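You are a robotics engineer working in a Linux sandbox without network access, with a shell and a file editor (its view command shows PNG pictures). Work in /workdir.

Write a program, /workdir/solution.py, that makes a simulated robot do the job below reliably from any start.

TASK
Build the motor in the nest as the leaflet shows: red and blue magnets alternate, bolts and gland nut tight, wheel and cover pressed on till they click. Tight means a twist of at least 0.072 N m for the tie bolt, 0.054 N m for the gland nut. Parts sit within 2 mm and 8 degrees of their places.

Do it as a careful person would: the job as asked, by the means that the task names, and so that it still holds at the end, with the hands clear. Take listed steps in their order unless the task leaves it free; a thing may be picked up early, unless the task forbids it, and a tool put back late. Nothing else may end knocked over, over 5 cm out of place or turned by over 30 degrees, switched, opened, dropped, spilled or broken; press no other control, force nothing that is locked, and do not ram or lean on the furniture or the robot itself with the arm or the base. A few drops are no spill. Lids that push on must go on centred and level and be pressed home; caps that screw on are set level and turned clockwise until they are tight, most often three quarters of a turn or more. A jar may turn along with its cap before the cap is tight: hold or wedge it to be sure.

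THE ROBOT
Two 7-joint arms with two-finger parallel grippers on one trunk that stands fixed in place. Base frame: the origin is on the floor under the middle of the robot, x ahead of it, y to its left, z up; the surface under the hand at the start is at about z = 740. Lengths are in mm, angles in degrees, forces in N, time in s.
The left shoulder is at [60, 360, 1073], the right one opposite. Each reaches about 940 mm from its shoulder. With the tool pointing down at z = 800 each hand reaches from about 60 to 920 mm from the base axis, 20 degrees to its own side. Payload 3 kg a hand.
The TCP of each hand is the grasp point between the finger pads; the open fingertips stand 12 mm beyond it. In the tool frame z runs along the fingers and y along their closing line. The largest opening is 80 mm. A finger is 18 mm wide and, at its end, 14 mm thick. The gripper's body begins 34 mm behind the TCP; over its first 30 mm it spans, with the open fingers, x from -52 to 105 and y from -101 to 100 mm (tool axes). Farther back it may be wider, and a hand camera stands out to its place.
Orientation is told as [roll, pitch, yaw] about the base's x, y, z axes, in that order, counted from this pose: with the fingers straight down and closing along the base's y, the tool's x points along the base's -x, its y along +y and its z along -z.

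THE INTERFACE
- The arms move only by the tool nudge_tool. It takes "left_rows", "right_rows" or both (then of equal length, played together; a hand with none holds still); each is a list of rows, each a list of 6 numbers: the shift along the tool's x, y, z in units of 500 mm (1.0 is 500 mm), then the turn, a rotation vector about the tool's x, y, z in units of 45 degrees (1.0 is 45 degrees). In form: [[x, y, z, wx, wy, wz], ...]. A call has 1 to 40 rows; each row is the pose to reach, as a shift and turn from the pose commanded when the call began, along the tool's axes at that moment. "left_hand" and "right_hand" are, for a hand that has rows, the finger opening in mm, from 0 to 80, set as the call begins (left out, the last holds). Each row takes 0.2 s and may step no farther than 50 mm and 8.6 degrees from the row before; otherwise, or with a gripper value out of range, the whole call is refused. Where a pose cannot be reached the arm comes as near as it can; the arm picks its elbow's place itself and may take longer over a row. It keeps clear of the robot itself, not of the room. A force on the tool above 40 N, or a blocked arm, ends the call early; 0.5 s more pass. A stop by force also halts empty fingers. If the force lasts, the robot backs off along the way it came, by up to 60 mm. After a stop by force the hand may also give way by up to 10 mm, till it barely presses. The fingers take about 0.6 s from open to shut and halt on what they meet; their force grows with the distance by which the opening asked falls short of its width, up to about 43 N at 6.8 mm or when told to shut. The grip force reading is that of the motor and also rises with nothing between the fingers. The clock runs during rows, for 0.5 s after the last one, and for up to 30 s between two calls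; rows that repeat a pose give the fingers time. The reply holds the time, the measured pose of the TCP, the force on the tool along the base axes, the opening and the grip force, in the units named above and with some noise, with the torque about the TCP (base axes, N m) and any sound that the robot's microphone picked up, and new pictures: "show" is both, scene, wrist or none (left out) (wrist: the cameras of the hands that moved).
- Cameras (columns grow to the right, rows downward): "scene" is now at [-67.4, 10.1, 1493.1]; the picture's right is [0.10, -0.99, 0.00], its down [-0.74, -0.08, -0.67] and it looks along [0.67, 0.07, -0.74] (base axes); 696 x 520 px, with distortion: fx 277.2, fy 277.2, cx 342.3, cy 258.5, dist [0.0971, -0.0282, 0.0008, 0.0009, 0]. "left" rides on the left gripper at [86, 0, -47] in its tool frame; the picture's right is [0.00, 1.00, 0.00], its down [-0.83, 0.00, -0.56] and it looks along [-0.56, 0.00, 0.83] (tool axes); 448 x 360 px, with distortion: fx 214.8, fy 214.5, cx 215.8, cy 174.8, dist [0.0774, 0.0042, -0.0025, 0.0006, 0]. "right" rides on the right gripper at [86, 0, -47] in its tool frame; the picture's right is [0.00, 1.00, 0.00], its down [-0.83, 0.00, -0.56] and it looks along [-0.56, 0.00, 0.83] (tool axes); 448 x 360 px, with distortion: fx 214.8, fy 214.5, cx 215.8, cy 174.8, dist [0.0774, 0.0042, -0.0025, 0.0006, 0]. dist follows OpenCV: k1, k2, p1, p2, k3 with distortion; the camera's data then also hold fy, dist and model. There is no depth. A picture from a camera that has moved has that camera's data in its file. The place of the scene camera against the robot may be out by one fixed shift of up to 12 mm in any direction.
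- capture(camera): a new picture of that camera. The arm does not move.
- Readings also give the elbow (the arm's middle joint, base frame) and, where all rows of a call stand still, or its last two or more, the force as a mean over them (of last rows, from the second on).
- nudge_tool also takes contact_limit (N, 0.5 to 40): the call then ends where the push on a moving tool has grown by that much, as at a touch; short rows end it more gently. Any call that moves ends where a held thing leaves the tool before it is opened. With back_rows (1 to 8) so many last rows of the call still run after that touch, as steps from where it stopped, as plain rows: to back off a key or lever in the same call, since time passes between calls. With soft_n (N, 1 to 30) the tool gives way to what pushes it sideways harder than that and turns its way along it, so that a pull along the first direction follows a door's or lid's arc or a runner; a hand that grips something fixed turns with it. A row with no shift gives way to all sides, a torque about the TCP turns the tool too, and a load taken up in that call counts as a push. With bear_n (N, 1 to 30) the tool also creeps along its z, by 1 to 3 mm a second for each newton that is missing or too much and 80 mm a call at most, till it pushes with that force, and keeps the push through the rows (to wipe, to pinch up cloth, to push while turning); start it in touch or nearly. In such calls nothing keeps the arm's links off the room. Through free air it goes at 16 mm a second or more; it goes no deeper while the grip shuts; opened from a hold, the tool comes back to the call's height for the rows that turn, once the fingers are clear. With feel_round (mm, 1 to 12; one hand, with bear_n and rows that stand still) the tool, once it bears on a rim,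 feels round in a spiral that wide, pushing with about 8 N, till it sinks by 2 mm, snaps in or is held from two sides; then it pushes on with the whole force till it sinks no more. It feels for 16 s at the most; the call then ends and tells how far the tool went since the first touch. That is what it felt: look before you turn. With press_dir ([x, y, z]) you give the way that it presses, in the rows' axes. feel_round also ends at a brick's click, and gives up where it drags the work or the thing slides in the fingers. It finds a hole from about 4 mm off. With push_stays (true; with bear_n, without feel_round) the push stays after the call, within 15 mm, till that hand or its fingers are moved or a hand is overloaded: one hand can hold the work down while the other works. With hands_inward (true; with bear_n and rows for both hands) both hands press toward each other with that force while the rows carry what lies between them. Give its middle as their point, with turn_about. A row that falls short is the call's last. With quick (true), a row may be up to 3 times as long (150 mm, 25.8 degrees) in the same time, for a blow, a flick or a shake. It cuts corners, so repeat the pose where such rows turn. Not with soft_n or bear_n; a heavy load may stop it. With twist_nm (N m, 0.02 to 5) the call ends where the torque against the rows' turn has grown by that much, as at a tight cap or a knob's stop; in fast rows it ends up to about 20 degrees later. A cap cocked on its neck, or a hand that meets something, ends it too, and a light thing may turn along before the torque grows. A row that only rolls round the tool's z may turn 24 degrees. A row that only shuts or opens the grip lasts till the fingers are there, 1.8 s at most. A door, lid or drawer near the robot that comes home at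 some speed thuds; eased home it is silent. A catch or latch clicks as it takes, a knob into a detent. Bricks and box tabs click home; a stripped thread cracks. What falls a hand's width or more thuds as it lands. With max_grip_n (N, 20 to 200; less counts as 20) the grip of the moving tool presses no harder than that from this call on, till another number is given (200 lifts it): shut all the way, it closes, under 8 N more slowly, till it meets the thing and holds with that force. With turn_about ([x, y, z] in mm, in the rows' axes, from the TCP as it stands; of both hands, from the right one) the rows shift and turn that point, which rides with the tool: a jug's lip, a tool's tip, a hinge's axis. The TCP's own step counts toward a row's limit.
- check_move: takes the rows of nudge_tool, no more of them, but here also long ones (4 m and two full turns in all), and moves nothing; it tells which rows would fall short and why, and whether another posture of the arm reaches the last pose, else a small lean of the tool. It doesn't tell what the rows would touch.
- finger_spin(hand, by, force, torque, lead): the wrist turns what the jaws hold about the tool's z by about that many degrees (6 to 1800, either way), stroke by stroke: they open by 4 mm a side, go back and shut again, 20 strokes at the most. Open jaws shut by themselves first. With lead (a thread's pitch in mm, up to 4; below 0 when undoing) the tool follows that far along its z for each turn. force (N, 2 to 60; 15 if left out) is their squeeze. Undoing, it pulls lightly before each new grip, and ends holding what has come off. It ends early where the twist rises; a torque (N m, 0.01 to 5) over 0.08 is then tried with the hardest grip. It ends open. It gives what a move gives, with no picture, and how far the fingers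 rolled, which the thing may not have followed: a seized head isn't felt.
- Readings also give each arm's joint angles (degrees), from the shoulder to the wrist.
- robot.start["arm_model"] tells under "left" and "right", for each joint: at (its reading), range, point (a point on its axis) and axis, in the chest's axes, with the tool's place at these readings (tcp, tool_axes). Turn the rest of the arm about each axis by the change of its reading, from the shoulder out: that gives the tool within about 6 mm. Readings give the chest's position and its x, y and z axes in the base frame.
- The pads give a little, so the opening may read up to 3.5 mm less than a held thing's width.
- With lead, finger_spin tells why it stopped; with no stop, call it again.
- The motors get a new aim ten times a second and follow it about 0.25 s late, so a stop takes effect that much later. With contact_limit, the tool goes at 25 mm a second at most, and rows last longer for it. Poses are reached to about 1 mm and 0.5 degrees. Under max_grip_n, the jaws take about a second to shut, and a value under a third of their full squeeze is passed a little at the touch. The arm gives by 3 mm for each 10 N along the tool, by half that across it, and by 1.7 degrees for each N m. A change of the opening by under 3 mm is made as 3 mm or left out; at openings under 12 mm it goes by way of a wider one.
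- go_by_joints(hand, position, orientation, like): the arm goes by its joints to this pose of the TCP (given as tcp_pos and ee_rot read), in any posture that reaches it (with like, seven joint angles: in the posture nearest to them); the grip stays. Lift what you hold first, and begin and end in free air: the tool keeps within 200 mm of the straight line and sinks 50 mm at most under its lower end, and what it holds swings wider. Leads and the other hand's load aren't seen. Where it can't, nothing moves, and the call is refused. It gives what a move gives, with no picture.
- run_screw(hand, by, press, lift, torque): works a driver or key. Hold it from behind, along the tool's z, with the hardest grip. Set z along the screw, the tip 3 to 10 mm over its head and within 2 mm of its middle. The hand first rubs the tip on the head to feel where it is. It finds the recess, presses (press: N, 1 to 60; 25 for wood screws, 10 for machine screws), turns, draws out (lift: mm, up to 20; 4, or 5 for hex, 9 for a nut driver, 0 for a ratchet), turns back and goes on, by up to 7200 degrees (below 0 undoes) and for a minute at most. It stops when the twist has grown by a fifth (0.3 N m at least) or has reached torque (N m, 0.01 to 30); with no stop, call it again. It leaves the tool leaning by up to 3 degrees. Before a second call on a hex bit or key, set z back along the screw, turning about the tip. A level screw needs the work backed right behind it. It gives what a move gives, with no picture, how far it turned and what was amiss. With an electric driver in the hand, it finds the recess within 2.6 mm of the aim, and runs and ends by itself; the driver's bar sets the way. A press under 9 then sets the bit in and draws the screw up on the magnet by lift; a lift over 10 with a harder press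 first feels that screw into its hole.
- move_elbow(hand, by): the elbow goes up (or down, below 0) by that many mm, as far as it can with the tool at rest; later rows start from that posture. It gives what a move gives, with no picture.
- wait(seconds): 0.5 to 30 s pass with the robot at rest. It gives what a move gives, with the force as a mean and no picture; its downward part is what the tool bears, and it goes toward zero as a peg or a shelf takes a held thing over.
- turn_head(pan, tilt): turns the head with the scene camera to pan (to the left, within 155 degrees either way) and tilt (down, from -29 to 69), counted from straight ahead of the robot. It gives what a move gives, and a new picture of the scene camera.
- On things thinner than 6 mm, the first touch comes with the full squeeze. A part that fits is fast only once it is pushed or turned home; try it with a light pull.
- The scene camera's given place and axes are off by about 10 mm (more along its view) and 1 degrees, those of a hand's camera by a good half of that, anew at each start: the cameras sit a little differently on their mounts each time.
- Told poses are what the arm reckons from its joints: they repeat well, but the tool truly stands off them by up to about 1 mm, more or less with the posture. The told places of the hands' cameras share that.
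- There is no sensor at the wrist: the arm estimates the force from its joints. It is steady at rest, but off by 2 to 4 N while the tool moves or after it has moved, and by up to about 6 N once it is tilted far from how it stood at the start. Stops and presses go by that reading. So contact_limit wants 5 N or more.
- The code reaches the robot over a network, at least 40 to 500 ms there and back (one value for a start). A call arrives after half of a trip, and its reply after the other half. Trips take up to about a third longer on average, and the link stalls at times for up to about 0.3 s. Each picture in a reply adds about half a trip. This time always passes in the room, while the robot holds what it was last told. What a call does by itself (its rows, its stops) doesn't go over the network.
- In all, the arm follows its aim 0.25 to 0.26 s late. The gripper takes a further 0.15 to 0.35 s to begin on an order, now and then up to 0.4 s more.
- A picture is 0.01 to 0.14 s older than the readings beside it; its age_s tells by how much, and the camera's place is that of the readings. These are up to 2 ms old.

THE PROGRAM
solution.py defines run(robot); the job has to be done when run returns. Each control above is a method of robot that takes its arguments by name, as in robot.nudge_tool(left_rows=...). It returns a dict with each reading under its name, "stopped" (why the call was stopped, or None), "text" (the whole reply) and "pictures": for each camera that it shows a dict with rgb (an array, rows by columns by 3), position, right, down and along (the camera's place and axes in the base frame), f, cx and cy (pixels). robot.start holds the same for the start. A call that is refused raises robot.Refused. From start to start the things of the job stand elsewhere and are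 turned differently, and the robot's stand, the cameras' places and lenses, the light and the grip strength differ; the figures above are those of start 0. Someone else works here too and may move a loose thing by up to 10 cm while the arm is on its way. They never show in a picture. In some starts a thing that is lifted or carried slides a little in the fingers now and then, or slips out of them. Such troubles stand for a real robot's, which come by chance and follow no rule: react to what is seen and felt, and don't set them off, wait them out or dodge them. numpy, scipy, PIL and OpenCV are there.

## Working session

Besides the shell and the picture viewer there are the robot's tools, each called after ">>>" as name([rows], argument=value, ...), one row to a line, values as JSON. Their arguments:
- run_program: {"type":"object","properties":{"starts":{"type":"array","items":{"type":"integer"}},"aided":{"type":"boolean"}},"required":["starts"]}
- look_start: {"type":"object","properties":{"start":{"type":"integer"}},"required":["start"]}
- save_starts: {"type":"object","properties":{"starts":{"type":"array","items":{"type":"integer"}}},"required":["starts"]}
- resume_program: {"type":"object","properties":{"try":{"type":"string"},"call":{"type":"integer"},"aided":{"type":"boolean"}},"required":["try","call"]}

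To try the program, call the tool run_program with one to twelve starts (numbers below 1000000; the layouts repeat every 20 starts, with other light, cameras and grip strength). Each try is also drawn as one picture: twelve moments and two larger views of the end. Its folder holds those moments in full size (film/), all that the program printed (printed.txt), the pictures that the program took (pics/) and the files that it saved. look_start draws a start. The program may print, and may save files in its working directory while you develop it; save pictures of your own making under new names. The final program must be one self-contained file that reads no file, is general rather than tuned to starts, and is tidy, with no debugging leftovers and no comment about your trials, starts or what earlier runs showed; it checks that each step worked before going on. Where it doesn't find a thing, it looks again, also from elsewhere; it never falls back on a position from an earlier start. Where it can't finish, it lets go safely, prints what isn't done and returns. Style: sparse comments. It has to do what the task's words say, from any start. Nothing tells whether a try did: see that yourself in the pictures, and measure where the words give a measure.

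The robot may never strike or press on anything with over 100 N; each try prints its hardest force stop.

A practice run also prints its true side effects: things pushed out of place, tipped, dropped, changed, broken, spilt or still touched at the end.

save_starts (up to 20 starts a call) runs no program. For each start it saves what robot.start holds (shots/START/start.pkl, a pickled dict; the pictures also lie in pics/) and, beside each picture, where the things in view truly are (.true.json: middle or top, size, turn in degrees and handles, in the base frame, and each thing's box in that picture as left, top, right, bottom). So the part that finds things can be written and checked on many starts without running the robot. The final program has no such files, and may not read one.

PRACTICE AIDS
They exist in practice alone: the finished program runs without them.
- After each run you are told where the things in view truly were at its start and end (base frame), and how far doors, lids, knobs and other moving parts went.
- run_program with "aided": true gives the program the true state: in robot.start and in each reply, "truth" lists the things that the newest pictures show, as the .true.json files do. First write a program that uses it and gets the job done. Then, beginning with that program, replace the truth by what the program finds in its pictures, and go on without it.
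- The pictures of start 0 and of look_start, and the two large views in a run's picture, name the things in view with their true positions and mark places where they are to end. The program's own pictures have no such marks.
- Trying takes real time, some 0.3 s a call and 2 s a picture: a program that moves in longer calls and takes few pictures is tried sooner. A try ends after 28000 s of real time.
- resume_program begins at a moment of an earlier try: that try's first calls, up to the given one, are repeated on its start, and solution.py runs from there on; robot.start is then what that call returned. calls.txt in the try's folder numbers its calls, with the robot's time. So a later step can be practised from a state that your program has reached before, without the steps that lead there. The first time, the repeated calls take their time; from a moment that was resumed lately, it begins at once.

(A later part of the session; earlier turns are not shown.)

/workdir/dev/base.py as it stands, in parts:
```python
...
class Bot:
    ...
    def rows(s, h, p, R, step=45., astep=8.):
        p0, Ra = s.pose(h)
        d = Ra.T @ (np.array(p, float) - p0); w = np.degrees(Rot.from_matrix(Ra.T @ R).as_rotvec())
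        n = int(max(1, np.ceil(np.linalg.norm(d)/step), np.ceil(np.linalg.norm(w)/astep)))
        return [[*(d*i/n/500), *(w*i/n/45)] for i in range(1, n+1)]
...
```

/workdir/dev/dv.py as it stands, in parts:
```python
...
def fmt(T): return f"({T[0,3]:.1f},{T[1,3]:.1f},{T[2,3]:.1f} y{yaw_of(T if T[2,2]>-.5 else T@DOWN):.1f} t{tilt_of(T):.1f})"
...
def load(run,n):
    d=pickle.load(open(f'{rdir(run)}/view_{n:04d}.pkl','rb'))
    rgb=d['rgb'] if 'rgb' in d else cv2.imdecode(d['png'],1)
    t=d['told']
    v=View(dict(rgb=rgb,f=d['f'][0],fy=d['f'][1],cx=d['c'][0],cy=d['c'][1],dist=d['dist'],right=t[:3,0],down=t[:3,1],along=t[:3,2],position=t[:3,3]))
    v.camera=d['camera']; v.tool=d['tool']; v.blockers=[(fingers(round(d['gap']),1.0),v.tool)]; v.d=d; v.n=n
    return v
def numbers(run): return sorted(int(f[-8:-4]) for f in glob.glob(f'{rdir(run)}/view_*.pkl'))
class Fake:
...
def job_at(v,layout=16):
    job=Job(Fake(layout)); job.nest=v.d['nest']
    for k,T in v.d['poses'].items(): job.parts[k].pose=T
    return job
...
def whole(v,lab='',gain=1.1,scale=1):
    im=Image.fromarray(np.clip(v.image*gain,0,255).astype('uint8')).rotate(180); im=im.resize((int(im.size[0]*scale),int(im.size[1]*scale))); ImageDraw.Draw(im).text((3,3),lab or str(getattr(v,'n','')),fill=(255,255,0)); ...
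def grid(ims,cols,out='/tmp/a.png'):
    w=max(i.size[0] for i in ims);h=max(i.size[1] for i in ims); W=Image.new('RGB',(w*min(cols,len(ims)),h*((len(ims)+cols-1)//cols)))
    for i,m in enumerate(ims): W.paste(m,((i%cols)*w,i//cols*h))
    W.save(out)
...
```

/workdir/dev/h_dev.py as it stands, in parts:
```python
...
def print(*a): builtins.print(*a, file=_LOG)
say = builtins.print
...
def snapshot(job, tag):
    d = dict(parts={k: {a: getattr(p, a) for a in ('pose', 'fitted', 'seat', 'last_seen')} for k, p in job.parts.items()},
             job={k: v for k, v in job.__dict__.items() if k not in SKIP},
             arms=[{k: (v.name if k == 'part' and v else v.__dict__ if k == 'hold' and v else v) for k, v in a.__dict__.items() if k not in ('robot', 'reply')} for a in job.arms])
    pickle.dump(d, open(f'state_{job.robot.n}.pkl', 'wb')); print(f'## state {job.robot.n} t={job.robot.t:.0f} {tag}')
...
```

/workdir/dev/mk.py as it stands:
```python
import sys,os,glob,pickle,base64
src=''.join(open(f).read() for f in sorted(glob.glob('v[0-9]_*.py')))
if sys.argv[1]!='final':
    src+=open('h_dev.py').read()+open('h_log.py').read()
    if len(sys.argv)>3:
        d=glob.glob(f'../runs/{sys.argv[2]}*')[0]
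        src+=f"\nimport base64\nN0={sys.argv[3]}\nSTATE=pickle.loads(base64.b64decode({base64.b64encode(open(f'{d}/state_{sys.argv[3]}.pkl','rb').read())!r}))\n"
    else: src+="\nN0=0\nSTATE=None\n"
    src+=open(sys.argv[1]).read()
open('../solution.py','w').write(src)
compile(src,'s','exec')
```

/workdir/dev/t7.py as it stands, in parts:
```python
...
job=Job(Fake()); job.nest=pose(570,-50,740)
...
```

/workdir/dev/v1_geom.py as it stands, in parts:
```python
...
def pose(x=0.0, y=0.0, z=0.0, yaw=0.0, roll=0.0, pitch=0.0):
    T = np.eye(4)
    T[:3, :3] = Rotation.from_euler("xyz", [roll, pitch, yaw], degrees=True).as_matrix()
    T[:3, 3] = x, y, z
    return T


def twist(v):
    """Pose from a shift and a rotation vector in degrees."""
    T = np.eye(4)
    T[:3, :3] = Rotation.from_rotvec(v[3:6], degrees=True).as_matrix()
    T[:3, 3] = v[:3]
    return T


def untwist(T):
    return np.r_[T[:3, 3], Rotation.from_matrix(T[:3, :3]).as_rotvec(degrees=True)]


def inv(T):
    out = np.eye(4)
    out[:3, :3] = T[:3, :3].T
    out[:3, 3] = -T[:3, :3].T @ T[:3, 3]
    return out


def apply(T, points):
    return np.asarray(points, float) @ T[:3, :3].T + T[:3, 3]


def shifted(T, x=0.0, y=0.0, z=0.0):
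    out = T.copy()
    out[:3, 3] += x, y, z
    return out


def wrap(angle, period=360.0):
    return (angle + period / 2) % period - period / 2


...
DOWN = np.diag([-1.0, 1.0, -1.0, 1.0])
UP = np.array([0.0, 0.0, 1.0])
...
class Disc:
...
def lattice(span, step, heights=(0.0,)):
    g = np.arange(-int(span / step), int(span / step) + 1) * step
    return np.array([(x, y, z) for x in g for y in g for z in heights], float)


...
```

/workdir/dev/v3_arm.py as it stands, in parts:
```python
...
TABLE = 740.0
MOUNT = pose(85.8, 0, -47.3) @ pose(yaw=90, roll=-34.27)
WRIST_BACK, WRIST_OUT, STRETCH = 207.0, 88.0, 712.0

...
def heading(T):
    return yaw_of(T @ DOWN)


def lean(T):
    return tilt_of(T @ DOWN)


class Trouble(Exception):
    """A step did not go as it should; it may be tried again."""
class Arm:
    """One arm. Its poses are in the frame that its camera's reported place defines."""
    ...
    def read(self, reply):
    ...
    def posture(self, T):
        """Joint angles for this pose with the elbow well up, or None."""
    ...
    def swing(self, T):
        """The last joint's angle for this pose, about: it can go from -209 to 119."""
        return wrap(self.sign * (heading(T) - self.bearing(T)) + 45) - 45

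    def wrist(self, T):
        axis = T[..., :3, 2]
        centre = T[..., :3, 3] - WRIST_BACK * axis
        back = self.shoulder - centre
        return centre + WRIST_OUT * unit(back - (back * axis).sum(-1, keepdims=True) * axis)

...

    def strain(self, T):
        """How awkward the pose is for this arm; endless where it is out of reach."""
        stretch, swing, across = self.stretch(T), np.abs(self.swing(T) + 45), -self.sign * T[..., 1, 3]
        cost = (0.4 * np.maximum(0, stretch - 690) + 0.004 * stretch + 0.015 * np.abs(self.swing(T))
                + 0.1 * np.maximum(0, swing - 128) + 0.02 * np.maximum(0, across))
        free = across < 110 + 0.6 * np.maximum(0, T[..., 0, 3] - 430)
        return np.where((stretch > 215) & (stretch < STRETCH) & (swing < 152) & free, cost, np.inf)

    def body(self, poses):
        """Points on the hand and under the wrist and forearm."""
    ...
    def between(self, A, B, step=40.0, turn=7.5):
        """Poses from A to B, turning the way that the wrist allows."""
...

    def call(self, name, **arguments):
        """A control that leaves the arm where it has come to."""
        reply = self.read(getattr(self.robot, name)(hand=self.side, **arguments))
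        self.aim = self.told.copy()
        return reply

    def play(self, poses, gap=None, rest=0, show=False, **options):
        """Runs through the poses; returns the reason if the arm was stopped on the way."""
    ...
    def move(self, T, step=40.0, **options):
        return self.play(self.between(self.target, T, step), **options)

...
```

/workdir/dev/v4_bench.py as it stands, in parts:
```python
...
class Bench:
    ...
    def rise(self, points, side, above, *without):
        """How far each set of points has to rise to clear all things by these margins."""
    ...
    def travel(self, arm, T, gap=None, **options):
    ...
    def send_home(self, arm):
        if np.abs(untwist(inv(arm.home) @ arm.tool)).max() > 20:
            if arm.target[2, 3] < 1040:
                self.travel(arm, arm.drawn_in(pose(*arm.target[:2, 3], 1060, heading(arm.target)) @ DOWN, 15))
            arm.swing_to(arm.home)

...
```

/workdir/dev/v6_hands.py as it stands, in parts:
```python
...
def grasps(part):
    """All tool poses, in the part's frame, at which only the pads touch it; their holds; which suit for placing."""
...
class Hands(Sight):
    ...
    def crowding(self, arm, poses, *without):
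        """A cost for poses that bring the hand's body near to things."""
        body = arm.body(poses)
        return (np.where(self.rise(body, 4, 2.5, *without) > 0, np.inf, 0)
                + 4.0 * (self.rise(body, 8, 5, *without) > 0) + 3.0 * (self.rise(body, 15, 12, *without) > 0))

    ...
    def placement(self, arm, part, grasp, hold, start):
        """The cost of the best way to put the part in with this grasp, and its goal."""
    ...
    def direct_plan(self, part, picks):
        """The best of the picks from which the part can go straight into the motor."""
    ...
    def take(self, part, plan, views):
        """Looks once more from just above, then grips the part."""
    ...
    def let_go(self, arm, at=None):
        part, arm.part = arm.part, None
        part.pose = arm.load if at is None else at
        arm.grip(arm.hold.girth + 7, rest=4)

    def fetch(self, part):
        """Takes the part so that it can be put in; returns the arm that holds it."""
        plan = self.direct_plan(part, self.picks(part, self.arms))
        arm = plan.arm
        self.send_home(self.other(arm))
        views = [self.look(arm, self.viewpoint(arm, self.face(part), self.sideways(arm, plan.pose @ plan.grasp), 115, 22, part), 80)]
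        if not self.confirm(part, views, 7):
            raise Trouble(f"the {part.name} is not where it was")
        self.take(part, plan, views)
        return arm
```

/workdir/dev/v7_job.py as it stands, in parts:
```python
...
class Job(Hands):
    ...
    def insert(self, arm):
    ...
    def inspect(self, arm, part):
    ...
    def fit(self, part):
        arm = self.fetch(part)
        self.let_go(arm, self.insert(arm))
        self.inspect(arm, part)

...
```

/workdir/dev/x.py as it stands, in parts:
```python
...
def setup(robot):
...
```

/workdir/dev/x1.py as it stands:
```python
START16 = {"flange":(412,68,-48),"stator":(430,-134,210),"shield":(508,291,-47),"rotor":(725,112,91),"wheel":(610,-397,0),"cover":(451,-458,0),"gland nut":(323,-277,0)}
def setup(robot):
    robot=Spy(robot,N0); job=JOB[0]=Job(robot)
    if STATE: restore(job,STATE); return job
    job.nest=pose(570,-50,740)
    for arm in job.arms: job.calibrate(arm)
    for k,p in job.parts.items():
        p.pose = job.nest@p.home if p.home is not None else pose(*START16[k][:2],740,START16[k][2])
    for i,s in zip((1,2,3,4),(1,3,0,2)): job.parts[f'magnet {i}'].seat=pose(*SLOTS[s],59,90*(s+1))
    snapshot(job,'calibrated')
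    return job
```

>>> resume_program(try="016_start36", call=174, aided=true)

```text
start 36: the program ran to its end; ended at 865 s after 90 calls; force stops 0; side effects: none; picture: runs/021_start36/film.png
truly, at the start (base frame, mm): front flange middle [412.0, 68.0, 747.0], turned -48.0 degrees; wound stator middle [430.0, -134.0, 766.0], turned 120.0 degrees; rear shield middle [508.0, 291.0, 752.0], turned -47.0 degrees; slotted rotor middle [725.0, 112.0, 797.0], turned 91.0 degrees; sealed bearing middle [650.0, 161.0, 761.0], turned -90.0 degrees; sealed bearing middle [650.0, 219.0, 761.0], turned -90.0 degrees; balance ring middle [650.0, 277.0, 761.0], turned -90.0 degrees; preload washer middle [650.0, 335.0, 758.0], turned -90.0 degrees; red magnet middle [520.0, -166.0, 759.0], turned -90.0 degrees; blue magnet middle [520.0, -238.0, 759.0], turned -90.0 degrees; red magnet middle [520.0, -202.0, 759.0], turned -90.0 degrees; blue magnet middle [520.0, -274.0, 759.0], turned -90.0 degrees; hall board middle [535.0, -360.0, 761.0], turned -90.0 degrees; tie bolt middle [675.0, -141.0, 779.0], turned -90.0 degrees; tie bolt middle [675.0, -177.0, 779.0], turned -90.0 degrees; tie bolt middle [675.0, -213.0, 779.0], turned -90.0 degrees
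truly, at the end (base frame, mm): front flange middle [570.0, -50.0, 784.0], turned 0.0 degrees; wound stator middle [568.0, -50.0, 814.0], turned -90.0 degrees; rear shield middle [571.0, -50.0, 849.0], turned -90.0 degrees; slotted rotor middle [571.0, -50.0, 809.0], turned 89.0 degrees; preload washer middle [571.0, -50.0, 846.0], turned -130.0 degrees; hall board middle [571.0, -50.0, 858.0], turned -92.0 degrees; tie bolt middle [594.0, -27.0, 819.0], turned 64.0 degrees; tie bolt middle [547.0, -26.0, 819.0], turned 108.0 degrees; tie bolt middle [547.0, -73.0, 819.0], turned 136.0 degrees; tie bolt middle [594.0, -74.0, 819.0], turned 146.0 degrees; encoder wheel middle [610.0, -397.0, 745.0], turned 138.0 degrees; encoder cover middle [451.0, -458.0, 756.0], turned 88.0 degrees; gland nut middle [323.0, -277.0, 748.0], turned 49.0 degrees; electric cross screwdriver middle [673.0, -358.0, 899.0], turned -87.0 degrees; motor leaflet middle [901.0, -58.0, 873.0], turned -87.0 degrees; way bar (green end pushed in: it drives in; red: o middle [667.0, -358.0, 849.0], slid to 5.0 (shut -5.0, open 5.0)
truly, parts that move: way bar (green end pushed in: it drives in; red: o slides from -5 (shut) to 5 (open) mm: 5 at the start, 5 to 5 on the way, 5 at the end; electric cross screwdriver shaft turns from 0 (shut) to 360 (open) degrees: 0 at the start, -6552.2 to 0 on the way, -6552.2 at the end
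ERR 'NoneType' object has no attribute 'arm'
```

```bash
cd /workdir/dev; cut -c1-330 ../runs/021*/log.txt | grep -v confirm | head -130
```

```text
r 220 pitch 0 [136, 137, 172] right hand would fall short: row 1, 2, 3 (row 1: joint 2, 4 at its end (1 is at the shoulder); short by 53.0 mm and 0.0 degrees; another posture of the arm reaches the last pose)
r 220 pitch 15 [195, 190, 211] every row is in reach
r 220 pitch -15 [81, 105, 163] right hand would fall short: row 1, 2, 3 (row 1: joint 2, 4 at its end (1 is at the shoulder); short by 94.0 mm and 7.0 degrees; no clear posture reaches the last pose from here; it does with the tool turned by [-10.0, 11.0, -3.0] degrees about the base axes)
r 250 pitch 0 [165, 166, 196] right hand would fall short: row 1, 2, 3 (row 1: joint 2, 4 at its end (1 is at the shoulder); short by 10.0 mm and 0.0 degrees; another posture of the arm reaches the last pose)
r 250 pitch 15 [224, 219, 238] every row is in reach
r 250 pitch -15 [111, 129, 180] right hand would fall short: row 1, 2, 3 (row 1: joint 2, 4 at its end (1 is at the shoulder); short by 75.0 mm and 6.0 degrees; another posture of the arm reaches the last pose)
r 276 pitch 0 [191, 191, 218] every row is in reach
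r 276 pitch 15 [249, 245, 262] every row is in reach
r 276 pitch -15 [137, 152, 197] right hand would fall short: row 1, 2, 3 (row 1: joint 2, 4 at its end (1 is at the shoulder); short by 53.0 mm and 5.0 degrees; another posture of the arm reaches the last pose)
r 300 pitch 0 [215, 215, 239] every row is in reach
r 300 pitch 15 [273, 269, 285] every row is in reach
r 300 pitch -15 [161, 174, 214] right hand would fall short: row 1, 2 (row 1: joint 4 at its end (1 is at the shoulder); short by 23.0 mm and 2.0 degrees; another posture of the arm reaches the last pose)
== bolt 1
   gripped right (-0.0,-0.1,56.3 y90.0 t179.9) lean 0 gap 3.2 j [ -2.7  43.2  23.9 101.8 -25.6  40.3 -54.8]
   in hand v194 0.56 [-0.01  0.15  0.59 -0.38  0.46 -0.  ] load (22.9,24.3,113.0 y-45.4 t0.7) TRUE[24, 25, 149] z114..184 y-135 t0 j3 23.8
   hole 0.98 [ 0.    0.07  0.   -0.    0.    0.  ]
   lowered to 0.0 (23.4,24.5,66.0 y-44.8 t0.2) force [-0.8 -1.3  1.7]
   inspect 0.59 [-0.08 -0.25 -0.06 -0.01  0.24  0.  ] TRUE[23, 24, 82] z47..117 y-139 t0 | base (0.6,1.2,97.4 y-89.8 t0.3)
## state 199 t=570 bolt 1
== bolt 2
   [200 move_elbow] right hand out of reach, approached as far as the arm can: row 1
   gripped right (-0.2,0.1,56.3 y-30.0 t179.9) lean 0 gap 3.2 j [ 30.3  39.5 -14.4 105.   15.3  37.7  36.9]
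   in hand v206 0.43 [ 0.02  0.05  0.16  0.33  0.09 -0.  ] load (-23.6,24.9,113.1 y-14.6 t0.8) TRUE[-23, 25, 148] z113..183 y-105 t0 j3 -17.1
   hole 0.97 [-0.5  -0.51  0.    0.   -0.   -0.  ]
   lowered to -0.5 (-23.9,24.3,65.8 y-15.1 t0.3) force [-1.3 -0.9  2.7]
   inspect 0.75 [-0.27 -0.31 -0.24 -0.18  0.38  0.01] TRUE[-24, 24, 82] z47..117 y-103 t0 | base (0.1,1.3,97.6 y-89.8 t0.4)
## state 211 t=608 bolt 2
== bolt 3
   gripped right (0.3,0.2,56.2 y30.0 t179.9) lean 0 gap 3.2 j [ 24.7  38.  -11.6 107.5  12.2  35.8 -24.6]
   in hand v217 0.61 [-0.01  0.22  0.3  -0.47  0.19  0.  ] load (-24.3,-21.9,114.5 y14.8 t0.8) TRUE[-24, -22, 150] z115..185 y-74 t0 j3 -7.0
   hole 0.96 [ 0.07 -0.81 -0.    0.    0.   -0.  ]
   lowered to -0.6 (-23.4,-23.4,65.8 y15.3 t0.3) force [-0.8 -1.   1.5]
   inspect 0.71 [-0.33  0.02 -1.1  -0.27  0.31  0.  ] TRUE[-24, -23, 82] z47..117 y-74 t0 | base (0.1,0.5,97.6 y-89.4 t0.3)
## state 222 t=643 bolt 3
== bolt 4
   gripped right (0.2,-0.4,55.9 y-60.0 t180.0) lean 0 gap 3.2 j [ 34.9  39.9 -25.2 108.5  26.   37.4  53.9]
   in hand v228 0.59 [ 0.03 -0.02  0.32  0.09  0.16 -0.  ] load (23.2,-22.2,113.8 y15.8 t0.5) TRUE[23, -23, 149] z114..184 y-75 t0 j3 -25.8
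   hole 0.99 [ 0.16  0.19 -0.   -0.    0.    0.  ]
   lowered to -0.2 (23.6,-22.8,66.3 y15.4 t0.2) force [ 0.3 -1.   2.3]
   inspect 0.67 [ 0.38 -0.51 -0.08  0.21 -0.96 -0.01] TRUE[23, -23, 82] z47..117 y-76 t0 | base (0.7,0.1,97.6 y-90.4 t0.2)
## state 233 t=680 bolt 4
== driver
   gripped right (-0.2,-0.0,199.0 y-0.0 t180.0) lean 0 gap 42.6 j [ 21.4  19.9 -22.4 113.2  10.3  48.5  -9.4]
## state 238 t=696 driver taken
   [240 run_screw] heard: click | turned: 0.0 | stopped: the twist has grown
   screw (24.7,24.0,109.8 y31.5 t0.7) 41.9 the twist has grown
   [242 run_screw] heard: click | turned: 0.0 | stopped: the twist has grown
   screw (-22.2,-21.6,110.0 y31.1 t0.6) 41.9 the twist has grown
   [244 run_screw] heard: click | turned: 0.0 | stopped: the twist has grown
   screw (-21.1,25.2,109.8 y31.2 t1.1) 41.9 the twist has grown
   [246 run_screw] heard: click | turned: 0.0 | stopped: the twist has grown
   screw (25.3,-22.4,109.4 y31.4 t0.6) 41.9 the twist has grown
## state 246 t=810 driven
   lowered to -0.1 (101.7,-306.5,5.2 y2.8 t0.5) force [ 1.2 -1.1 -0.7]
   inspect 0.62 [ 0.12 -0.26 -0.58  0.51  0.39 -0.  ] TRUE[24, 23, 79] z44..114 y64 t0 | base (1.1,0.6,97.2 y-90.2 t1.3)
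## state 252 t=832 driver back
== hall board
   gripped right (0.0,0.0,9.3 y30.0 t179.9) lean 0 gap 39.5 j [ 13.6  25.9 -10.7 139.4  16.5  16.1 -43.2]
   in hand v258 0.6 [-0.04  0.24  0.15 -0.15  0.15  0.04] load (0.6,1.6,129.6 y-0.2 t1.3) TRUE[0, 1, 134] z129..139 y-91 t2 j3 -12.1
   [260 ] row 3 (right): touch
   lowered to 0.9 (1.0,0.2,118.5 y-0.2 t1.3) force [-1.  -1.   2.5]
   inspect 0.7 [-0.05  0.24  0.76 -2.77  0.3  -0.95] TRUE[1, 0, 118] z114..122 y-92 t0 | base (0.7,0.6,97.5 y-90.3 t1.3)
## state 264 t=865 hall board
== wheel
Traceback (most recent call last):
  File "solution.py", line 1292, in run
    print('==',k); part=job.parts[k]; arm=job.fetch(part); goal=job.insert(arm)
                                          ~~~~~~~~~^^^^^^
  File "solution.py", line 1094, in fetch
    arm = plan.arm
          ^^^^^^^^
AttributeError: 'NoneType' object has no attribute 'arm'
```

```bash
cd /workdir/dev; cat > t2.py <<'E'
from dv import *
v=load('021',263); job=job_at(v)
p=job.parts['wheel']
print(fmt(p.pose), fmt(job.parts['driver'].pose))
picks=job.picks(p,job.arms)
for q in picks[:10]: print(q.arm.side,round(q.cost,1),fmt(q.pose@q.grasp),q.placing, job.placement(q.arm,p,q.grasp,q.hold,q.pose@q.grasp)[0])
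G,holds,placing=grasps(p)
T=p.pose@G; arm=job.arms[1]
ok=np.flatnonzero((lean(T)<43))
r=job.rise(arm.body(T[ok]),4,2.5,p); s=arm.strain(T[ok])
for i in np.argsort(r)[:14]: print(fmt(T[ok][i]),round(float(lean(T[ok][i]))),r[i].round(1),s[i].round(1),arm.swing(T[ok][i]).round())
E
python3 t2.py; ls ../runs/021*/view* | tail -2
```

```text
(610.0,-397.0,740.0 y0.0 t0.0) (671.3,-356.4,745.2 y2.8 t0.5)
(610.8,-397.0,755.6 y0.0 t150.0) 30 11.4 1.7 -4.0
(610.8,-396.8,755.6 y15.0 t150.0) 30 16.5 1.9 -19.0
(610.8,-397.2,755.6 y-15.0 t150.0) 30 19.2 1.8 11.0
(611.5,-396.6,755.0 y15.0 t160.0) 20 21.8 2.0 -19.0
(611.5,-397.4,755.0 y-15.0 t160.0) 20 21.8 1.9 11.0
(609.3,-397.0,755.6 y0.0 t140.0) 40 29.8 1.7 -4.0
(609.4,-397.2,755.6 y15.0 t140.0) 40 29.8 1.9 -19.0
(610.7,-396.6,755.6 y30.0 t150.0) 30 33.0 2.2 -34.0
(609.4,-396.8,755.6 y-15.0 t140.0) 40 35.8 1.8 11.0
(609.4,-396.7,755.6 y-30.0 t140.0) 40 35.8 2.0 26.0
(609.4,-397.3,755.6 y30.0 t140.0) 40 37.9 2.2 -34.0
(609.4,-396.8,755.6 y165.0 t140.0) 40 91.5 4.2 -169.0
(609.4,-396.7,755.6 y150.0 t140.0) 40 91.5 4.0 -154.0
(610.8,-397.2,755.6 y165.0 t150.0) 30 112.4 4.2 -169.0
../runs/021_start36/view_0263.pkl
../runs/021_start36/view_0264.pkl
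```

```bash
cd /workdir/dev; python3 - <<'E'
def sub(f,a,b,n=1):
    s=open(f).read(); assert a in s,(f,a); open(f,'w').write(s.replace(a,b))
sub('v3_arm.py','(stretch > 215)','(stretch > 195)')
sub('v6_hands.py','''    def fetch(self, part):
        """Takes the part so that it can be put in; returns the arm that holds it."""
        plan = self.direct_plan(part, self.picks(part, self.arms))
        arm = plan.arm
''','''    def set_aside(self, arm):
        """Sets the held part down, the way up that it is, on a free place that either hand can get at."""
        part, now = arm.part, arm.load
        level = twist(np.r_[0, 0, 0, 0 if now[2, 2] > 0 else 180, 0, 0])
        level[2, 3] = -apply(level, part.shape.points)[:, 2].min()
        spots = lattice(420, 20) + (530, self.nest[1, 3], TABLE)
        spots = spots[(spots[:, 0] > 380) & (spots[:, 0] < 720)]
        rings = [spots[:, None] + Disc(r).p @ np.eye(2, 3) + UP * z for r, z in ((0, 6), (part.shape.radius + 22, 6), (75, 44), (115, 55))]
        spots = spots[self.rise(np.concatenate(rings, 1), 14, 2) <= 0]
        way = np.linalg.norm(spots - now[:3, 3], axis=1) + np.linalg.norm(spots - self.nest[:3, 3], axis=1)
        places = np.array([pose(*spot, yaw) @ level for spot in spots[np.argsort(way)[:25]] for yaw in range(0, 360, 30)])
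        T = places @ arm.grasp
        cost = (np.repeat(np.sort(way)[:25], 12) / 40 + arm.strain(T) + self.crowding(arm, T)
                + 0.02 * np.abs(arm.swing(T) - arm.swing(arm.tool)))
        if not np.isfinite(cost.min()):
            raise Trouble(f"there is no room to set the {part.name} down")
        T = T[cost.argmin()]
        self.travel(arm, shifted(T, z=8), rest=1)
        arm.move(shifted(T, z=-1), contact_limit=7, rest=2)
        self.let_go(arm, places[cost.argmin()])

    def fetch(self, part):
        """Takes the part so that it can be put in; returns the arm that holds it."""
        picks = self.picks(part, self.arms)
        plan = self.direct_plan(part, picks)
        if plan is None or lean(plan.pose @ plan.grasp) > 5:
            self.set_aside(self.pick(part, picks[0]))
            plan = self.direct_plan(part, self.picks(part, self.arms))
        return self.pick(part, plan)

    def pick(self, part, plan):
        arm = plan.arm
''')
sub('v6_hands.py','''        self.take(part, plan, views)
''','''        self.take(part, plan, views)
''')
E
cat > x2.py <<'E'
def run(robot):
  try:
    job=setup(robot)
    for k in ('bolt 1','bolt 3','hall board'):
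        print('==',k); job.fit(job.parts[k]); snapshot(job,k)
    for k in ('wheel','cover'):
        print('==',k); part=job.parts[k]; arm=job.fetch(part); part.loose=4; goal=job.insert(arm)
        for f in (15,28):
            arm.play([arm.target],rest=8,bear_n=f); print('   pressed',f,fmt(inv(job.nest)@arm.load),arm.force,arm.clicked)
            if arm.clicked: break
        job.let_go(arm,goal); job.inspect(arm,part); snapshot(job,k)
    k='gland nut'; print('==',k); part=job.parts[k]; part.loose=8; arm=job.fetch(part); goal=job.insert(arm)
    arm.part=None
    for i in range(2):
        r=arm.call('finger_spin',by=1200,force=15,torque=.07,lead=1.5); print('   spun',fmt(inv(job.nest)@arm.load),arm.force,arm.gap,r['stopped'])
    part.pose=goal; job.inspect(arm,part); job.send_home(arm)
  except Exception as e: traceback.print_exc(file=_LOG); say('ERR',e)
E
cat x1.py x2.py > x.py; python3 mk.py x.py 016_start36 174
cat > t2.py <<'E'
from dv import *
v=load('021',194); job=job_at(v)
p=job.parts['wheel']
picks=job.picks(p,job.arms); q=picks[0]; arm=q.arm
arm.told=q.pose@q.grasp; arm.aim=arm.told.copy(); arm.part,arm.grasp,arm.hold,p.pose=p,q.grasp,q.hold,None
job.travel=lambda arm,T,**k: print('travel',fmt(T)); arm.move=lambda *a,**k:None; arm.grip=lambda *a,**k:None
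t=time.time(); job.set_aside(arm); print(time.time()-t,fmt(p.pose))
E
python3 t2.py
```

```text
Traceback (most recent call last):
  File "/workdir/dev/t2.py", line 4, in <module>
    picks=job.picks(p,job.arms); q=picks[0]; arm=q.arm
                                   ~~~~~^^^
IndexError: list index out of range
```

```bash
cd /workdir/dev; cat > t2.py <<'E'
from dv import *
v=load('021',194); job=job_at(v)
p=job.parts['wheel']; print(fmt(job.nest))
G,holds,placing=grasps(p)
T=p.pose@G; arm=job.arms[1]
ok=np.flatnonzero((lean(T)<43))
r=job.rise(arm.body(T[ok]),4,2.5,p); s=arm.strain(T[ok])
for i in np.argsort(r)[:5]: print(fmt(T[ok][i]),round(float(lean(T[ok][i]))),r[i].round(1),s[i].round(1),arm.swing(T[ok][i]).round())
for i in ok:
    if abs(abs(heading(T[i]))-180)<1 and lean(T[i])>15:
        b=arm.body(T[i:i+1]); rr=job.rise(b.transpose(1,0,2),4,2.5,p); k=rr.argmax()
        print(fmt(T[i]),T[i][:3,2].round(2),rr.max().round(1),b[0,k].round(),apply(inv(T[i]),b[0,k]).round())
E
python3 t2.py
```

```text
(569.7,-49.9,740.0 y-0.0 t0.0)
(610.8,-397.0,755.6 y180.0 t150.0) 30 2.1 5.5 -184.0
(611.5,-397.0,755.0 y180.0 t160.0) 20 2.5 5.6 -184.0
(609.3,-397.0,755.6 y180.0 t140.0) 40 12.9 5.5 -184.0
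(611.0,-397.0,754.3 y180.0 t170.0) 10 13.6 5.6 -184.0
(610.8,-397.0,755.6 y0.0 t150.0) 30 15.5 1.7 -4.0
(610.7,-397.0,755.6 y180.0 t140.0) [-0.64  0.   -0.77] 201.0 [ 649. -336.  767.] [ 22. -60. -34.]
(609.2,-397.0,755.6 y180.0 t150.0) [-0.5   0.   -0.87] 194.5 [ 645. -336.  774.] [ 22. -60. -34.]
(608.5,-397.0,755.0 y180.0 t160.0) [-0.34  0.   -0.94] 170.3 [ 648. -336.  798.] [ 22. -60. -54.]
(611.5,-397.0,755.0 y180.0 t160.0) [ 0.34 -0.   -0.94] 2.5 [ 666. -402.  810.] [ 70.   6. -33.]
(610.8,-397.0,755.6 y180.0 t150.0) [ 0.5  -0.   -0.87] 2.1 [ 549. -377.  759.] [-52. -20. -34.]
(609.3,-397.0,755.6 y180.0 t140.0) [ 0.64 -0.   -0.77] 12.9 [ 548. -377.  748.] [-52. -20. -34.]
```

```bash
cd /workdir/dev; sed -i "s/^p=job.parts\['wheel'\]; print.*/job.parts['hall board'].pose=None; p=job.parts['wheel']/" t2.py; cat > t2.py <<'E'
from dv import *
v=load('021',194); job=job_at(v); job.parts['hall board'].pose=None
p=job.parts['wheel']
picks=job.picks(p,job.arms); q=picks[0]; arm=q.arm
arm.told=q.pose@q.grasp; arm.aim=arm.told.copy(); arm.part,arm.grasp,arm.hold,p.pose=p,q.grasp,q.hold,None
job.travel=lambda arm,T,**k: print('travel',fmt(T)); arm.move=lambda *a,**k:None; arm.grip=lambda *a,**k:None
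t=time.time(); job.set_aside(arm); print(time.time()-t,fmt(p.pose))
E
python3 t2.py
```

```text
travel (450.8,-209.9,763.6 y180.0 t150.0)
0.16700363159179688 (450.0,-209.9,740.0 y0.0 t0.0)
```

>>> resume_program(try="016_start36", call=174, aided=true)

```text
start 36: the program ran to its end; ended at 667 s after 43 calls; force stops 0; side effects: bm wheel is still touched; picture: runs/022_start36/film.png
truly, at the start (base frame, mm): front flange middle [412.0, 68.0, 747.0], turned -48.0 degrees; wound stator middle [430.0, -134.0, 766.0], turned 120.0 degrees; rear shield middle [508.0, 291.0, 752.0], turned -47.0 degrees; slotted rotor middle [725.0, 112.0, 797.0], turned 91.0 degrees; sealed bearing middle [650.0, 161.0, 761.0], turned -90.0 degrees; sealed bearing middle [650.0, 219.0, 761.0], turned -90.0 degrees; balance ring middle [650.0, 277.0, 761.0], turned -90.0 degrees; preload washer middle [650.0, 335.0, 758.0], turned -90.0 degrees; red magnet middle [520.0, -166.0, 759.0], turned -90.0 degrees; blue magnet middle [520.0, -238.0, 759.0], turned -90.0 degrees; red magnet middle [520.0, -202.0, 759.0], turned -90.0 degrees; blue magnet middle [520.0, -274.0, 759.0], turned -90.0 degrees; hall board middle [535.0, -360.0, 761.0], turned -90.0 degrees; tie bolt middle [675.0, -141.0, 779.0], turned -90.0 degrees; tie bolt middle [675.0, -177.0, 779.0], turned -90.0 degrees; tie bolt middle [675.0, -213.0, 779.0], turned -90.0 degrees
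truly, at the end (base frame, mm): front flange middle [570.0, -50.0, 784.0], turned 0.0 degrees; wound stator middle [568.0, -49.0, 814.0], turned -90.0 degrees; rear shield middle [570.0, -50.0, 849.0], turned -90.0 degrees; slotted rotor middle [570.0, -50.0, 809.0], turned 90.0 degrees; preload washer middle [570.0, -50.0, 846.0], turned -134.0 degrees; hall board middle [570.0, -50.0, 858.0], turned -90.0 degrees; tie bolt middle [593.0, -26.0, 822.0], turned -136.0 degrees; tie bolt middle [675.0, -177.0, 779.0], turned -90.0 degrees; tie bolt middle [546.0, -73.0, 822.0], turned -72.0 degrees; tie bolt middle [675.0, -249.0, 779.0], turned -90.0 degrees; encoder wheel middle [463.0, -221.0, 780.0], turned 136.0 degrees; encoder cover middle [451.0, -458.0, 756.0], turned 88.0 degrees
truly, parts that move: way bar (green end pushed in: it drives in; red: o slides from -5 (shut) to 5 (open) mm: 5 at the start, 5 to 5 on the way, 5 at the end
ERR the right arm was stopped on its way (fell short)
```

```bash
cd /workdir/dev; cut -c1-330 ../runs/022*/log.txt | sed -n '/hall board/,$p' | head -130
```

```text
== hall board
   confirm v201 True 0.68 [ 0.35  0.11 -0.01 -0.02 -0.25  0.37] (534.9,-358.8,757.0 y0.3 t0.2) TRUE[535, -360, 21] z17..25 y-90 t0
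   confirm v202 True 0.57 [ 0.33  0.14 -0.31 -0.12 -0.24  0.32] (534.9,-358.7,756.7 y0.3 t0.3) TRUE[535, -360, 21] z17..25 y-90 t0
   gripped right (-0.3,-0.0,8.1 y-0.0 t179.9) lean 1 gap 39.5 j [  7.2  25.5  -5.5 140.1   7.4  14.4  -5.4]
   in hand v206 0.58 [ 0.    0.14  0.69 -0.05  0.34 -0.08] load (1.3,0.5,130.7 y0.3 t1.1) TRUE[1, 0, 136] z131..140 y-90 t1 j3 -0.9
   lowered to 0.0 (0.4,0.1,117.9 y0.3 t0.7) force [-1.1 -0.3  2.8]
   inspect 0.66 [-0.35  0.01  0.21 -2.81 -0.17  1.49] TRUE[0, 0, 118] z114..122 y-90 t0 | base (0.2,0.4,97.8 y-90.2 t0.2)
## state 211 t=641 hall board
== wheel
   confirm v212 True 0.72 [-0.28  0.18 -0.08 -0.1   0.02  0.01] (608.7,-395.8,739.9 y0.0 t0.1) TRUE[610, -397, 5] z0..10 y138 t0
   confirm v213 True 0.53 [-0.27  0.15 -0.07 -0.11  0.01  0.02] (608.7,-395.9,739.9 y0.0 t0.1) TRUE[610, -397, 5] z0..10 y138 t0
   gripped right (0.8,0.0,15.5 y180.0 t150.0) lean 30 gap 22.6 j [  -6.7   38.7    1.3  137.3   -4.8  -25.9 -181.2]
   [217 ] right hand out of reach, approached as far as the arm can: row 23 (row 23: joint 6 at its end (1 is at the shoulder); short by 7.0 mm and 0.0 degrees)
Traceback (most recent call last):
  File "solution.py", line 1305, in run
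    print('==',k); part=job.parts[k]; arm=job.fetch(part); part.loose=4; goal=job.insert(arm)
                                          ~~~~~~~~~^^^^^^
  File "solution.py", line 1117, in fetch
    self.set_aside(self.pick(part, picks[0]))
    ~~~~~~~~~~~~~~^^^^^^^^^^^^^^^^^^^^^^^^^^^
  File "solution.py", line 1108, in set_aside
    self.travel(arm, shifted(T, z=8), rest=1)
    ~~~~~~~~~~~^^^^^^^^^^^^^^^^^^^^^^^^^^^^^^
  File "solution.py", line 856, in travel
    raise Trouble(f"the {arm.side} arm was stopped on its way ({stopped})")
<run_path>.Trouble: the right arm was stopped on its way (fell short)
```

```bash
cd /workdir/dev; python3 - <<'E'
def sub(f,a,b,n=1):
    s=open(f).read(); assert a in s,(f,a); open(f,'w').write(s.replace(a,b))
sub('v3_arm.py','''    def strain(self, T):''','''    def bend(self, T):
        """The sixth joint's angle for this pose with the elbow up, about: it can go down to -33."""
        d, axis = self.wrist(T) - self.shoulder, T[..., :3, 2]
        far, out = np.linalg.norm(d, axis=-1), np.hypot(d[..., 0], d[..., 1])
        forearm = np.arctan2(out, d[..., 2]) + np.arccos(np.clip((FOREARM ** 2 + far ** 2 - UPPER_ARM ** 2) / (2 * FOREARM * far), -1, 1))
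        return wrap(np.degrees(np.arctan2((axis * d)[..., :2].sum(-1) / out, axis[..., 2]) - forearm) - 12.1)

    def strain(self, T):''')
sub('v3_arm.py','WRIST_BACK, WRIST_OUT, STRETCH = 207.0, 88.0, 712.0','WRIST_BACK, WRIST_OUT, UPPER_ARM, FOREARM, STRETCH = 207.0, 88.0, 326.6, 392.8, 712.0')
sub('v3_arm.py','''        free = across < 110 + 0.6 * np.maximum(0, T[..., 0, 3] - 430)
''','''        free = (across < 110 + 0.6 * np.maximum(0, T[..., 0, 3] - 430)) & (self.bend(T) > -28)
''')
sub('v3_arm.py','''    def call(self, name''','''    def rows(self, poses):
        steps = [untwist(inv(self.aim) @ shifted(T, *self.bias)) for T in poses]
        return [[float(v) for v in np.r_[s[:3] / 500, s[3:] / 45]] for s in steps]

    def reaches(self, *poses):
        """Whether the robot can go through these poses from where it stands."""
        way = [P for A, B in zip((self.target, *poses), poses) for P in self.between(A, B, 250, 50)]
        return "short" not in self.robot.check_move(**{self.side + "_rows": self.rows(way)})["text"]

    def call(self, name''')
E
cat > t3.py <<'E'
from dv import *
job=Job(Fake(16)); arm=job.arms[1]
for T in (pose(450.8,-209.9,763.6,0,0,-30)@DOWN,pose(610.8,-397,755.6,0,0,-30)@DOWN,pose(535,-360,765)@DOWN,pose(323,-277,755)@DOWN,pose(700,-200,955,0,0,30)@DOWN):
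    print(T[:3,2],arm.bend(T),arm.posture(T),arm.strain(T))
E
python3 t3.py; python3 t2.py; cat x1.py x2.py > x.py; python3 mk.py x.py 016_start36 174
```

```text
[ 0.5   0.   -0.87] -38.23805673849563 None inf
[ 0.5   0.   -0.87] -25.68524632798929 [ -9.54  38.86   4.8  137.07  -0.66 -25.66  -5.94] 1.7164808108529122
[ 0.  0. -1.] 14.613125054212418 [ -0.02  25.47   0.   139.94  -0.    14.59  -0.03] 1.6003130802640098
[ 0.  0. -1.] -8.967556703168583 None 1.1346853849259526
[-0.5   0.   -0.87] 101.47577633188672 [ 11.72  49.15   0.48  58.83   5.78 101.41  11.78] 3.6042466742856294
travel (450.7,-230.3,763.6 y150.0 t150.0)
0.14656305313110352 (450.0,-229.9,740.0 y-30.0 t0.0)
```

>>> resume_program(try="016_start36", call=174, aided=true)

```text
start 36: the program ran to its end; ended at 885 s after 95 calls; force stops 0; side effects: none; picture: runs/023_start36/film.png
truly, at the start (base frame, mm): front flange middle [412.0, 68.0, 747.0], turned -48.0 degrees; wound stator middle [430.0, -134.0, 766.0], turned 120.0 degrees; rear shield middle [508.0, 291.0, 752.0], turned -47.0 degrees; slotted rotor middle [725.0, 112.0, 797.0], turned 91.0 degrees; sealed bearing middle [650.0, 161.0, 761.0], turned -90.0 degrees; sealed bearing middle [650.0, 219.0, 761.0], turned -90.0 degrees; balance ring middle [650.0, 277.0, 761.0], turned -90.0 degrees; preload washer middle [650.0, 335.0, 758.0], turned -90.0 degrees; red magnet middle [520.0, -166.0, 759.0], turned -90.0 degrees; blue magnet middle [520.0, -238.0, 759.0], turned -90.0 degrees; red magnet middle [520.0, -202.0, 759.0], turned -90.0 degrees; blue magnet middle [520.0, -274.0, 759.0], turned -90.0 degrees; hall board middle [535.0, -360.0, 761.0], turned -90.0 degrees; tie bolt middle [675.0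, -141.0, 779.0], turned -90.0 degrees; tie bolt middle [675.0, -177.0, 779.0], turned -90.0 degrees; tie bolt middle [675.0, -213.0, 779.0], turned -90.0 degrees
truly, at the end (base frame, mm): front flange middle [570.0, -50.0, 784.0], turned 0.0 degrees; wound stator middle [568.0, -49.0, 814.0], turned -90.0 degrees; rear shield middle [570.0, -50.0, 849.0], turned -89.0 degrees; slotted rotor middle [570.0, -50.0, 809.0], turned 90.0 degrees; preload washer middle [570.0, -50.0, 846.0], turned -135.0 degrees; tie bolt middle [593.0, -26.0, 822.0], turned -135.0 degrees; tie bolt middle [675.0, -177.0, 779.0], turned -90.0 degrees; tie bolt middle [546.0, -73.0, 822.0], turned -73.0 degrees; tie bolt middle [675.0, -249.0, 779.0], turned -90.0 degrees; encoder cover middle [570.0, -50.0, 866.0], turned 134.0 degrees; gland nut middle [570.0, -50.0, 885.0], turned 74.0 degrees; electric cross screwdriver middle [669.0, -357.0, 899.0], turned -90.0 degrees; cross screwdriver middle [670.0, -444.0, 841.0], turned -90.0 degrees; way bar (green end pushed in: it drives in; red: o middle [664.0, -357.0, 848.0], slid to 5.0 (shut -5.0, open 5.0)
truly, parts that move: way bar (green end pushed in: it drives in; red: o slides from -5 (shut) to 5 (open) mm: 5 at the start, 5 to 5 on the way, 5 at the end
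```

```bash
cd /workdir/dev; cut -c1-330 ../runs/023*/log.txt | sed -n '/== wheel/,$p' | head -130
```

```text
== wheel
   confirm v211 True 0.75 [-0.23  0.3  -0.13  0.03  0.04  0.  ] (608.8,-395.7,739.9 y0.0 t0.1) TRUE[610, -397, 5] z0..10 y138 t0
   confirm v212 True 0.56 [-0.13  0.24 -0.19 -0.03  0.01  0.  ] (608.9,-395.8,739.8 y0.0 t0.0) TRUE[610, -397, 5] z0..10 y138 t0
   gripped right (0.7,0.0,15.6 y180.0 t150.1) lean 30 gap 22.6 j [  -7.8   38.6    3.2  137.3   -1.4  -25.5 -184.5]
   [219 move_elbow] right hand out of reach, approached as far as the arm can: row 1
   confirm v221 True 0.78 [ 0.35 -0.22 -0.15  0.1   0.01  0.  ] (450.4,-229.1,739.8 y-30.0 t0.1) TRUE[451, -230, 5] z0..10 y107 t0
   [222 move_elbow] right hand out of reach, approached as far as the arm can: row 1
   confirm v223 True 0.69 [-0.56  0.06  0.46  0.12 -0.23  0.02] (450.5,-229.8,740.5 y-30.0 t0.3) TRUE[451, -230, 5] z0..10 y107 t0
   gripped right (-0.4,-0.4,14.0 y45.0 t179.9) lean 0 gap 23.0 j [ 72.5  33.5 -41.5 144.5  68.6  23.2 -45.7]
   in hand v227 0.71 [-0.07 -0.06 -0.16 -0.15  0.42  0.  ] load (0.1,-0.6,130.3 y-44.4 t0.6) TRUE[0, -1, 135] z130..141 y93 t0 j3 -58.1
   [229 ] row 3 (right): touch
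   lowered to 1.5 (0.3,-0.6,120.5 y-44.4 t0.6) force [-1.3 -0.2  5.2]
   pressed 15 (0.8,-0.3,120.1 y-44.4 t0.3) [-2.5  0.3 15.3] False
   [232 ] heard: snap
   pressed 28 (1.6,0.1,116.3 y-44.5 t0.3) [-3.8 -1.5 27.3] False
   [234 move_elbow] right hand out of reach, approached as far as the arm can: row 1
   inspect 0.78 [-0.15  0.74  1.57  0.64  0.08 -0.02] TRUE[0, 0, 124] z119..130 y93 t0 | base (-0.3,-0.7,12.9 y90.6 t0.4)
## state 236 t=712 wheel
== cover
   confirm v237 True 0.73 [ 0.3  -0.12 -0.16 -0.03  0.07  0.  ] (451.3,-456.1,739.8 y0.0 t0.1) TRUE[451, -458, 16] z0..32 y88 t0
   confirm v238 True 0.56 [-0.81  0.38  0.77  0.01  0.26  0.04] (451.1,-456.6,740.8 y0.0 t0.3) TRUE[451, -458, 16] z0..32 y88 t0
   gripped right (-0.3,0.1,19.3 y-15.0 t179.9) lean 0 gap 52.0 j [  5.7  21.8 -12.9 151.1  30.    9.2 -21.1]
   in hand v242 0.42 [-0.01 -0.09 -0.05 -0.05  0.99  0.  ] load (-0.4,0.2,133.0 y45.1 t1.2) TRUE[-1, 0, 148] z132..165 y133 t0 j3 -9.9
   [244 ] row 3 (right): touch
   [245 ] row 3 (right): touch
   lowered to 2.4 (0.5,0.4,112.2 y45.3 t0.3) force [1.  0.1 6.5]
   pressed 15 (1.0,0.6,112.0 y45.3 t0.4) [-0.8 -1.2 14.8] False
   [248 ] heard: snap
   pressed 28 (1.3,0.5,110.7 y45.4 t0.4) [-6.6 -4.7 27.2] False
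   inspect 0.69 [ 0.32  0.2   2.25  0.29 -0.24 -0.03] TRUE[0, 1, 126] z110..143 y133 t0 | base (-0.3,0.5,97.9 y-88.7 t0.3)
## state 251 t=755 cover
== gland nut
   confirm v252 True 0.79 [-0.17  0.01 -0.27  0.11  0.01  0.  ] (322.8,-276.0,739.7 y0.0 t0.1) TRUE[323, -277, 8] z0..16 y49 t0
   [253 move_elbow] right hand out of reach, approached as far as the arm can: row 1
   confirm v254 True 0.75 [-0.21 -0.26 -0.38  0.07 -0.22  0.02] (322.8,-276.3,739.6 y0.0 t0.2) TRUE[323, -277, 8] z0..16 y49 t0
   gripped right (0.6,0.2,13.8 y15.0 t180.0) lean 0 gap 22.6 j [-87.4 -30.6 130.  162.1  97.3  23.  -65.9]
   in hand v258 0.64 [-0.08  0.06 -0.34 -0.09 -0.16  0.  ] load (-0.4,0.6,147.0 y15.1 t0.6) TRUE[0, 1, 155] z147..163 y64 t0 j3 117.7
   [260 ] row 1 (right): touch
   lowered to 7.7 (0.3,-0.1,140.7 y15.1 t0.2) force [-1.4 -0.2  2.4]
   [261 finger_spin] fingers rolled: 1040.0 | strokes: 7
   spun (0.2,2.1,137.3 y-125.5 t0.6) [-0.9 -0.8  1.4] 35.8 None
   [262 finger_spin] fingers rolled: 22.0 | strokes: 2 | stopped: the twist at the wrist rose to the torque asked for
   spun (-0.5,0.7,137.0 y19.8 t0.7) [-0.5 -0.5  0. ] 35.7 the twist at the wrist rose to the torque asked for
   [263 move_elbow] right hand out of reach, approached as far as the arm can: row 1
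   [265 move_elbow] right hand out of reach, approached as far as the arm can: row 1
   inspect 0.91 [-0.37  0.42  3.74 -0.13  0.25  0.01] TRUE[0, 0, 145] z137..153 y74 t0 | base (-0.2,0.9,110.2 y45.3 t0.3)
   [267 move_elbow] right hand out of reach, approached as far as the arm can: row 1
```

```bash
cd /workdir/dev
cat > t1.py <<'E'
from dv import *
def tint(img):
    s=np.log(cv2.GaussianBlur(img,(0,0),0.8)+6)
    return np.dstack([s[...,0]-s[...,1],s[...,2]-s[...,1],s.mean(2)])
ims=[]
for run,n in (('016_start36',numbers('016_start36')[0]),('016_start36',numbers('016_start36')[8]),('016_start56',numbers('016_start56')[10]),('023',211)):
    v=load(run,n); t=tint(v.image)
    ims.append(whole(v))
    ims.append(Image.fromarray(np.clip(np.dstack([128+250*t[...,0],128+0*t[...,0],128+250*t[...,1]]),0,255).astype('uint8')).rotate(180))
    print(np.median(t.reshape(-1,3),0),v.noise)
grid(ims,4)
E
python3 t1.py
```

```text
[-0.22 -0.19  4.66] 1.9733409
[-0.25 -0.19  4.61] 0.9866629
[-0.2  -0.24  4.56] 1.1511161
[-0.26 -0.19  4.58] 0.6577828
```

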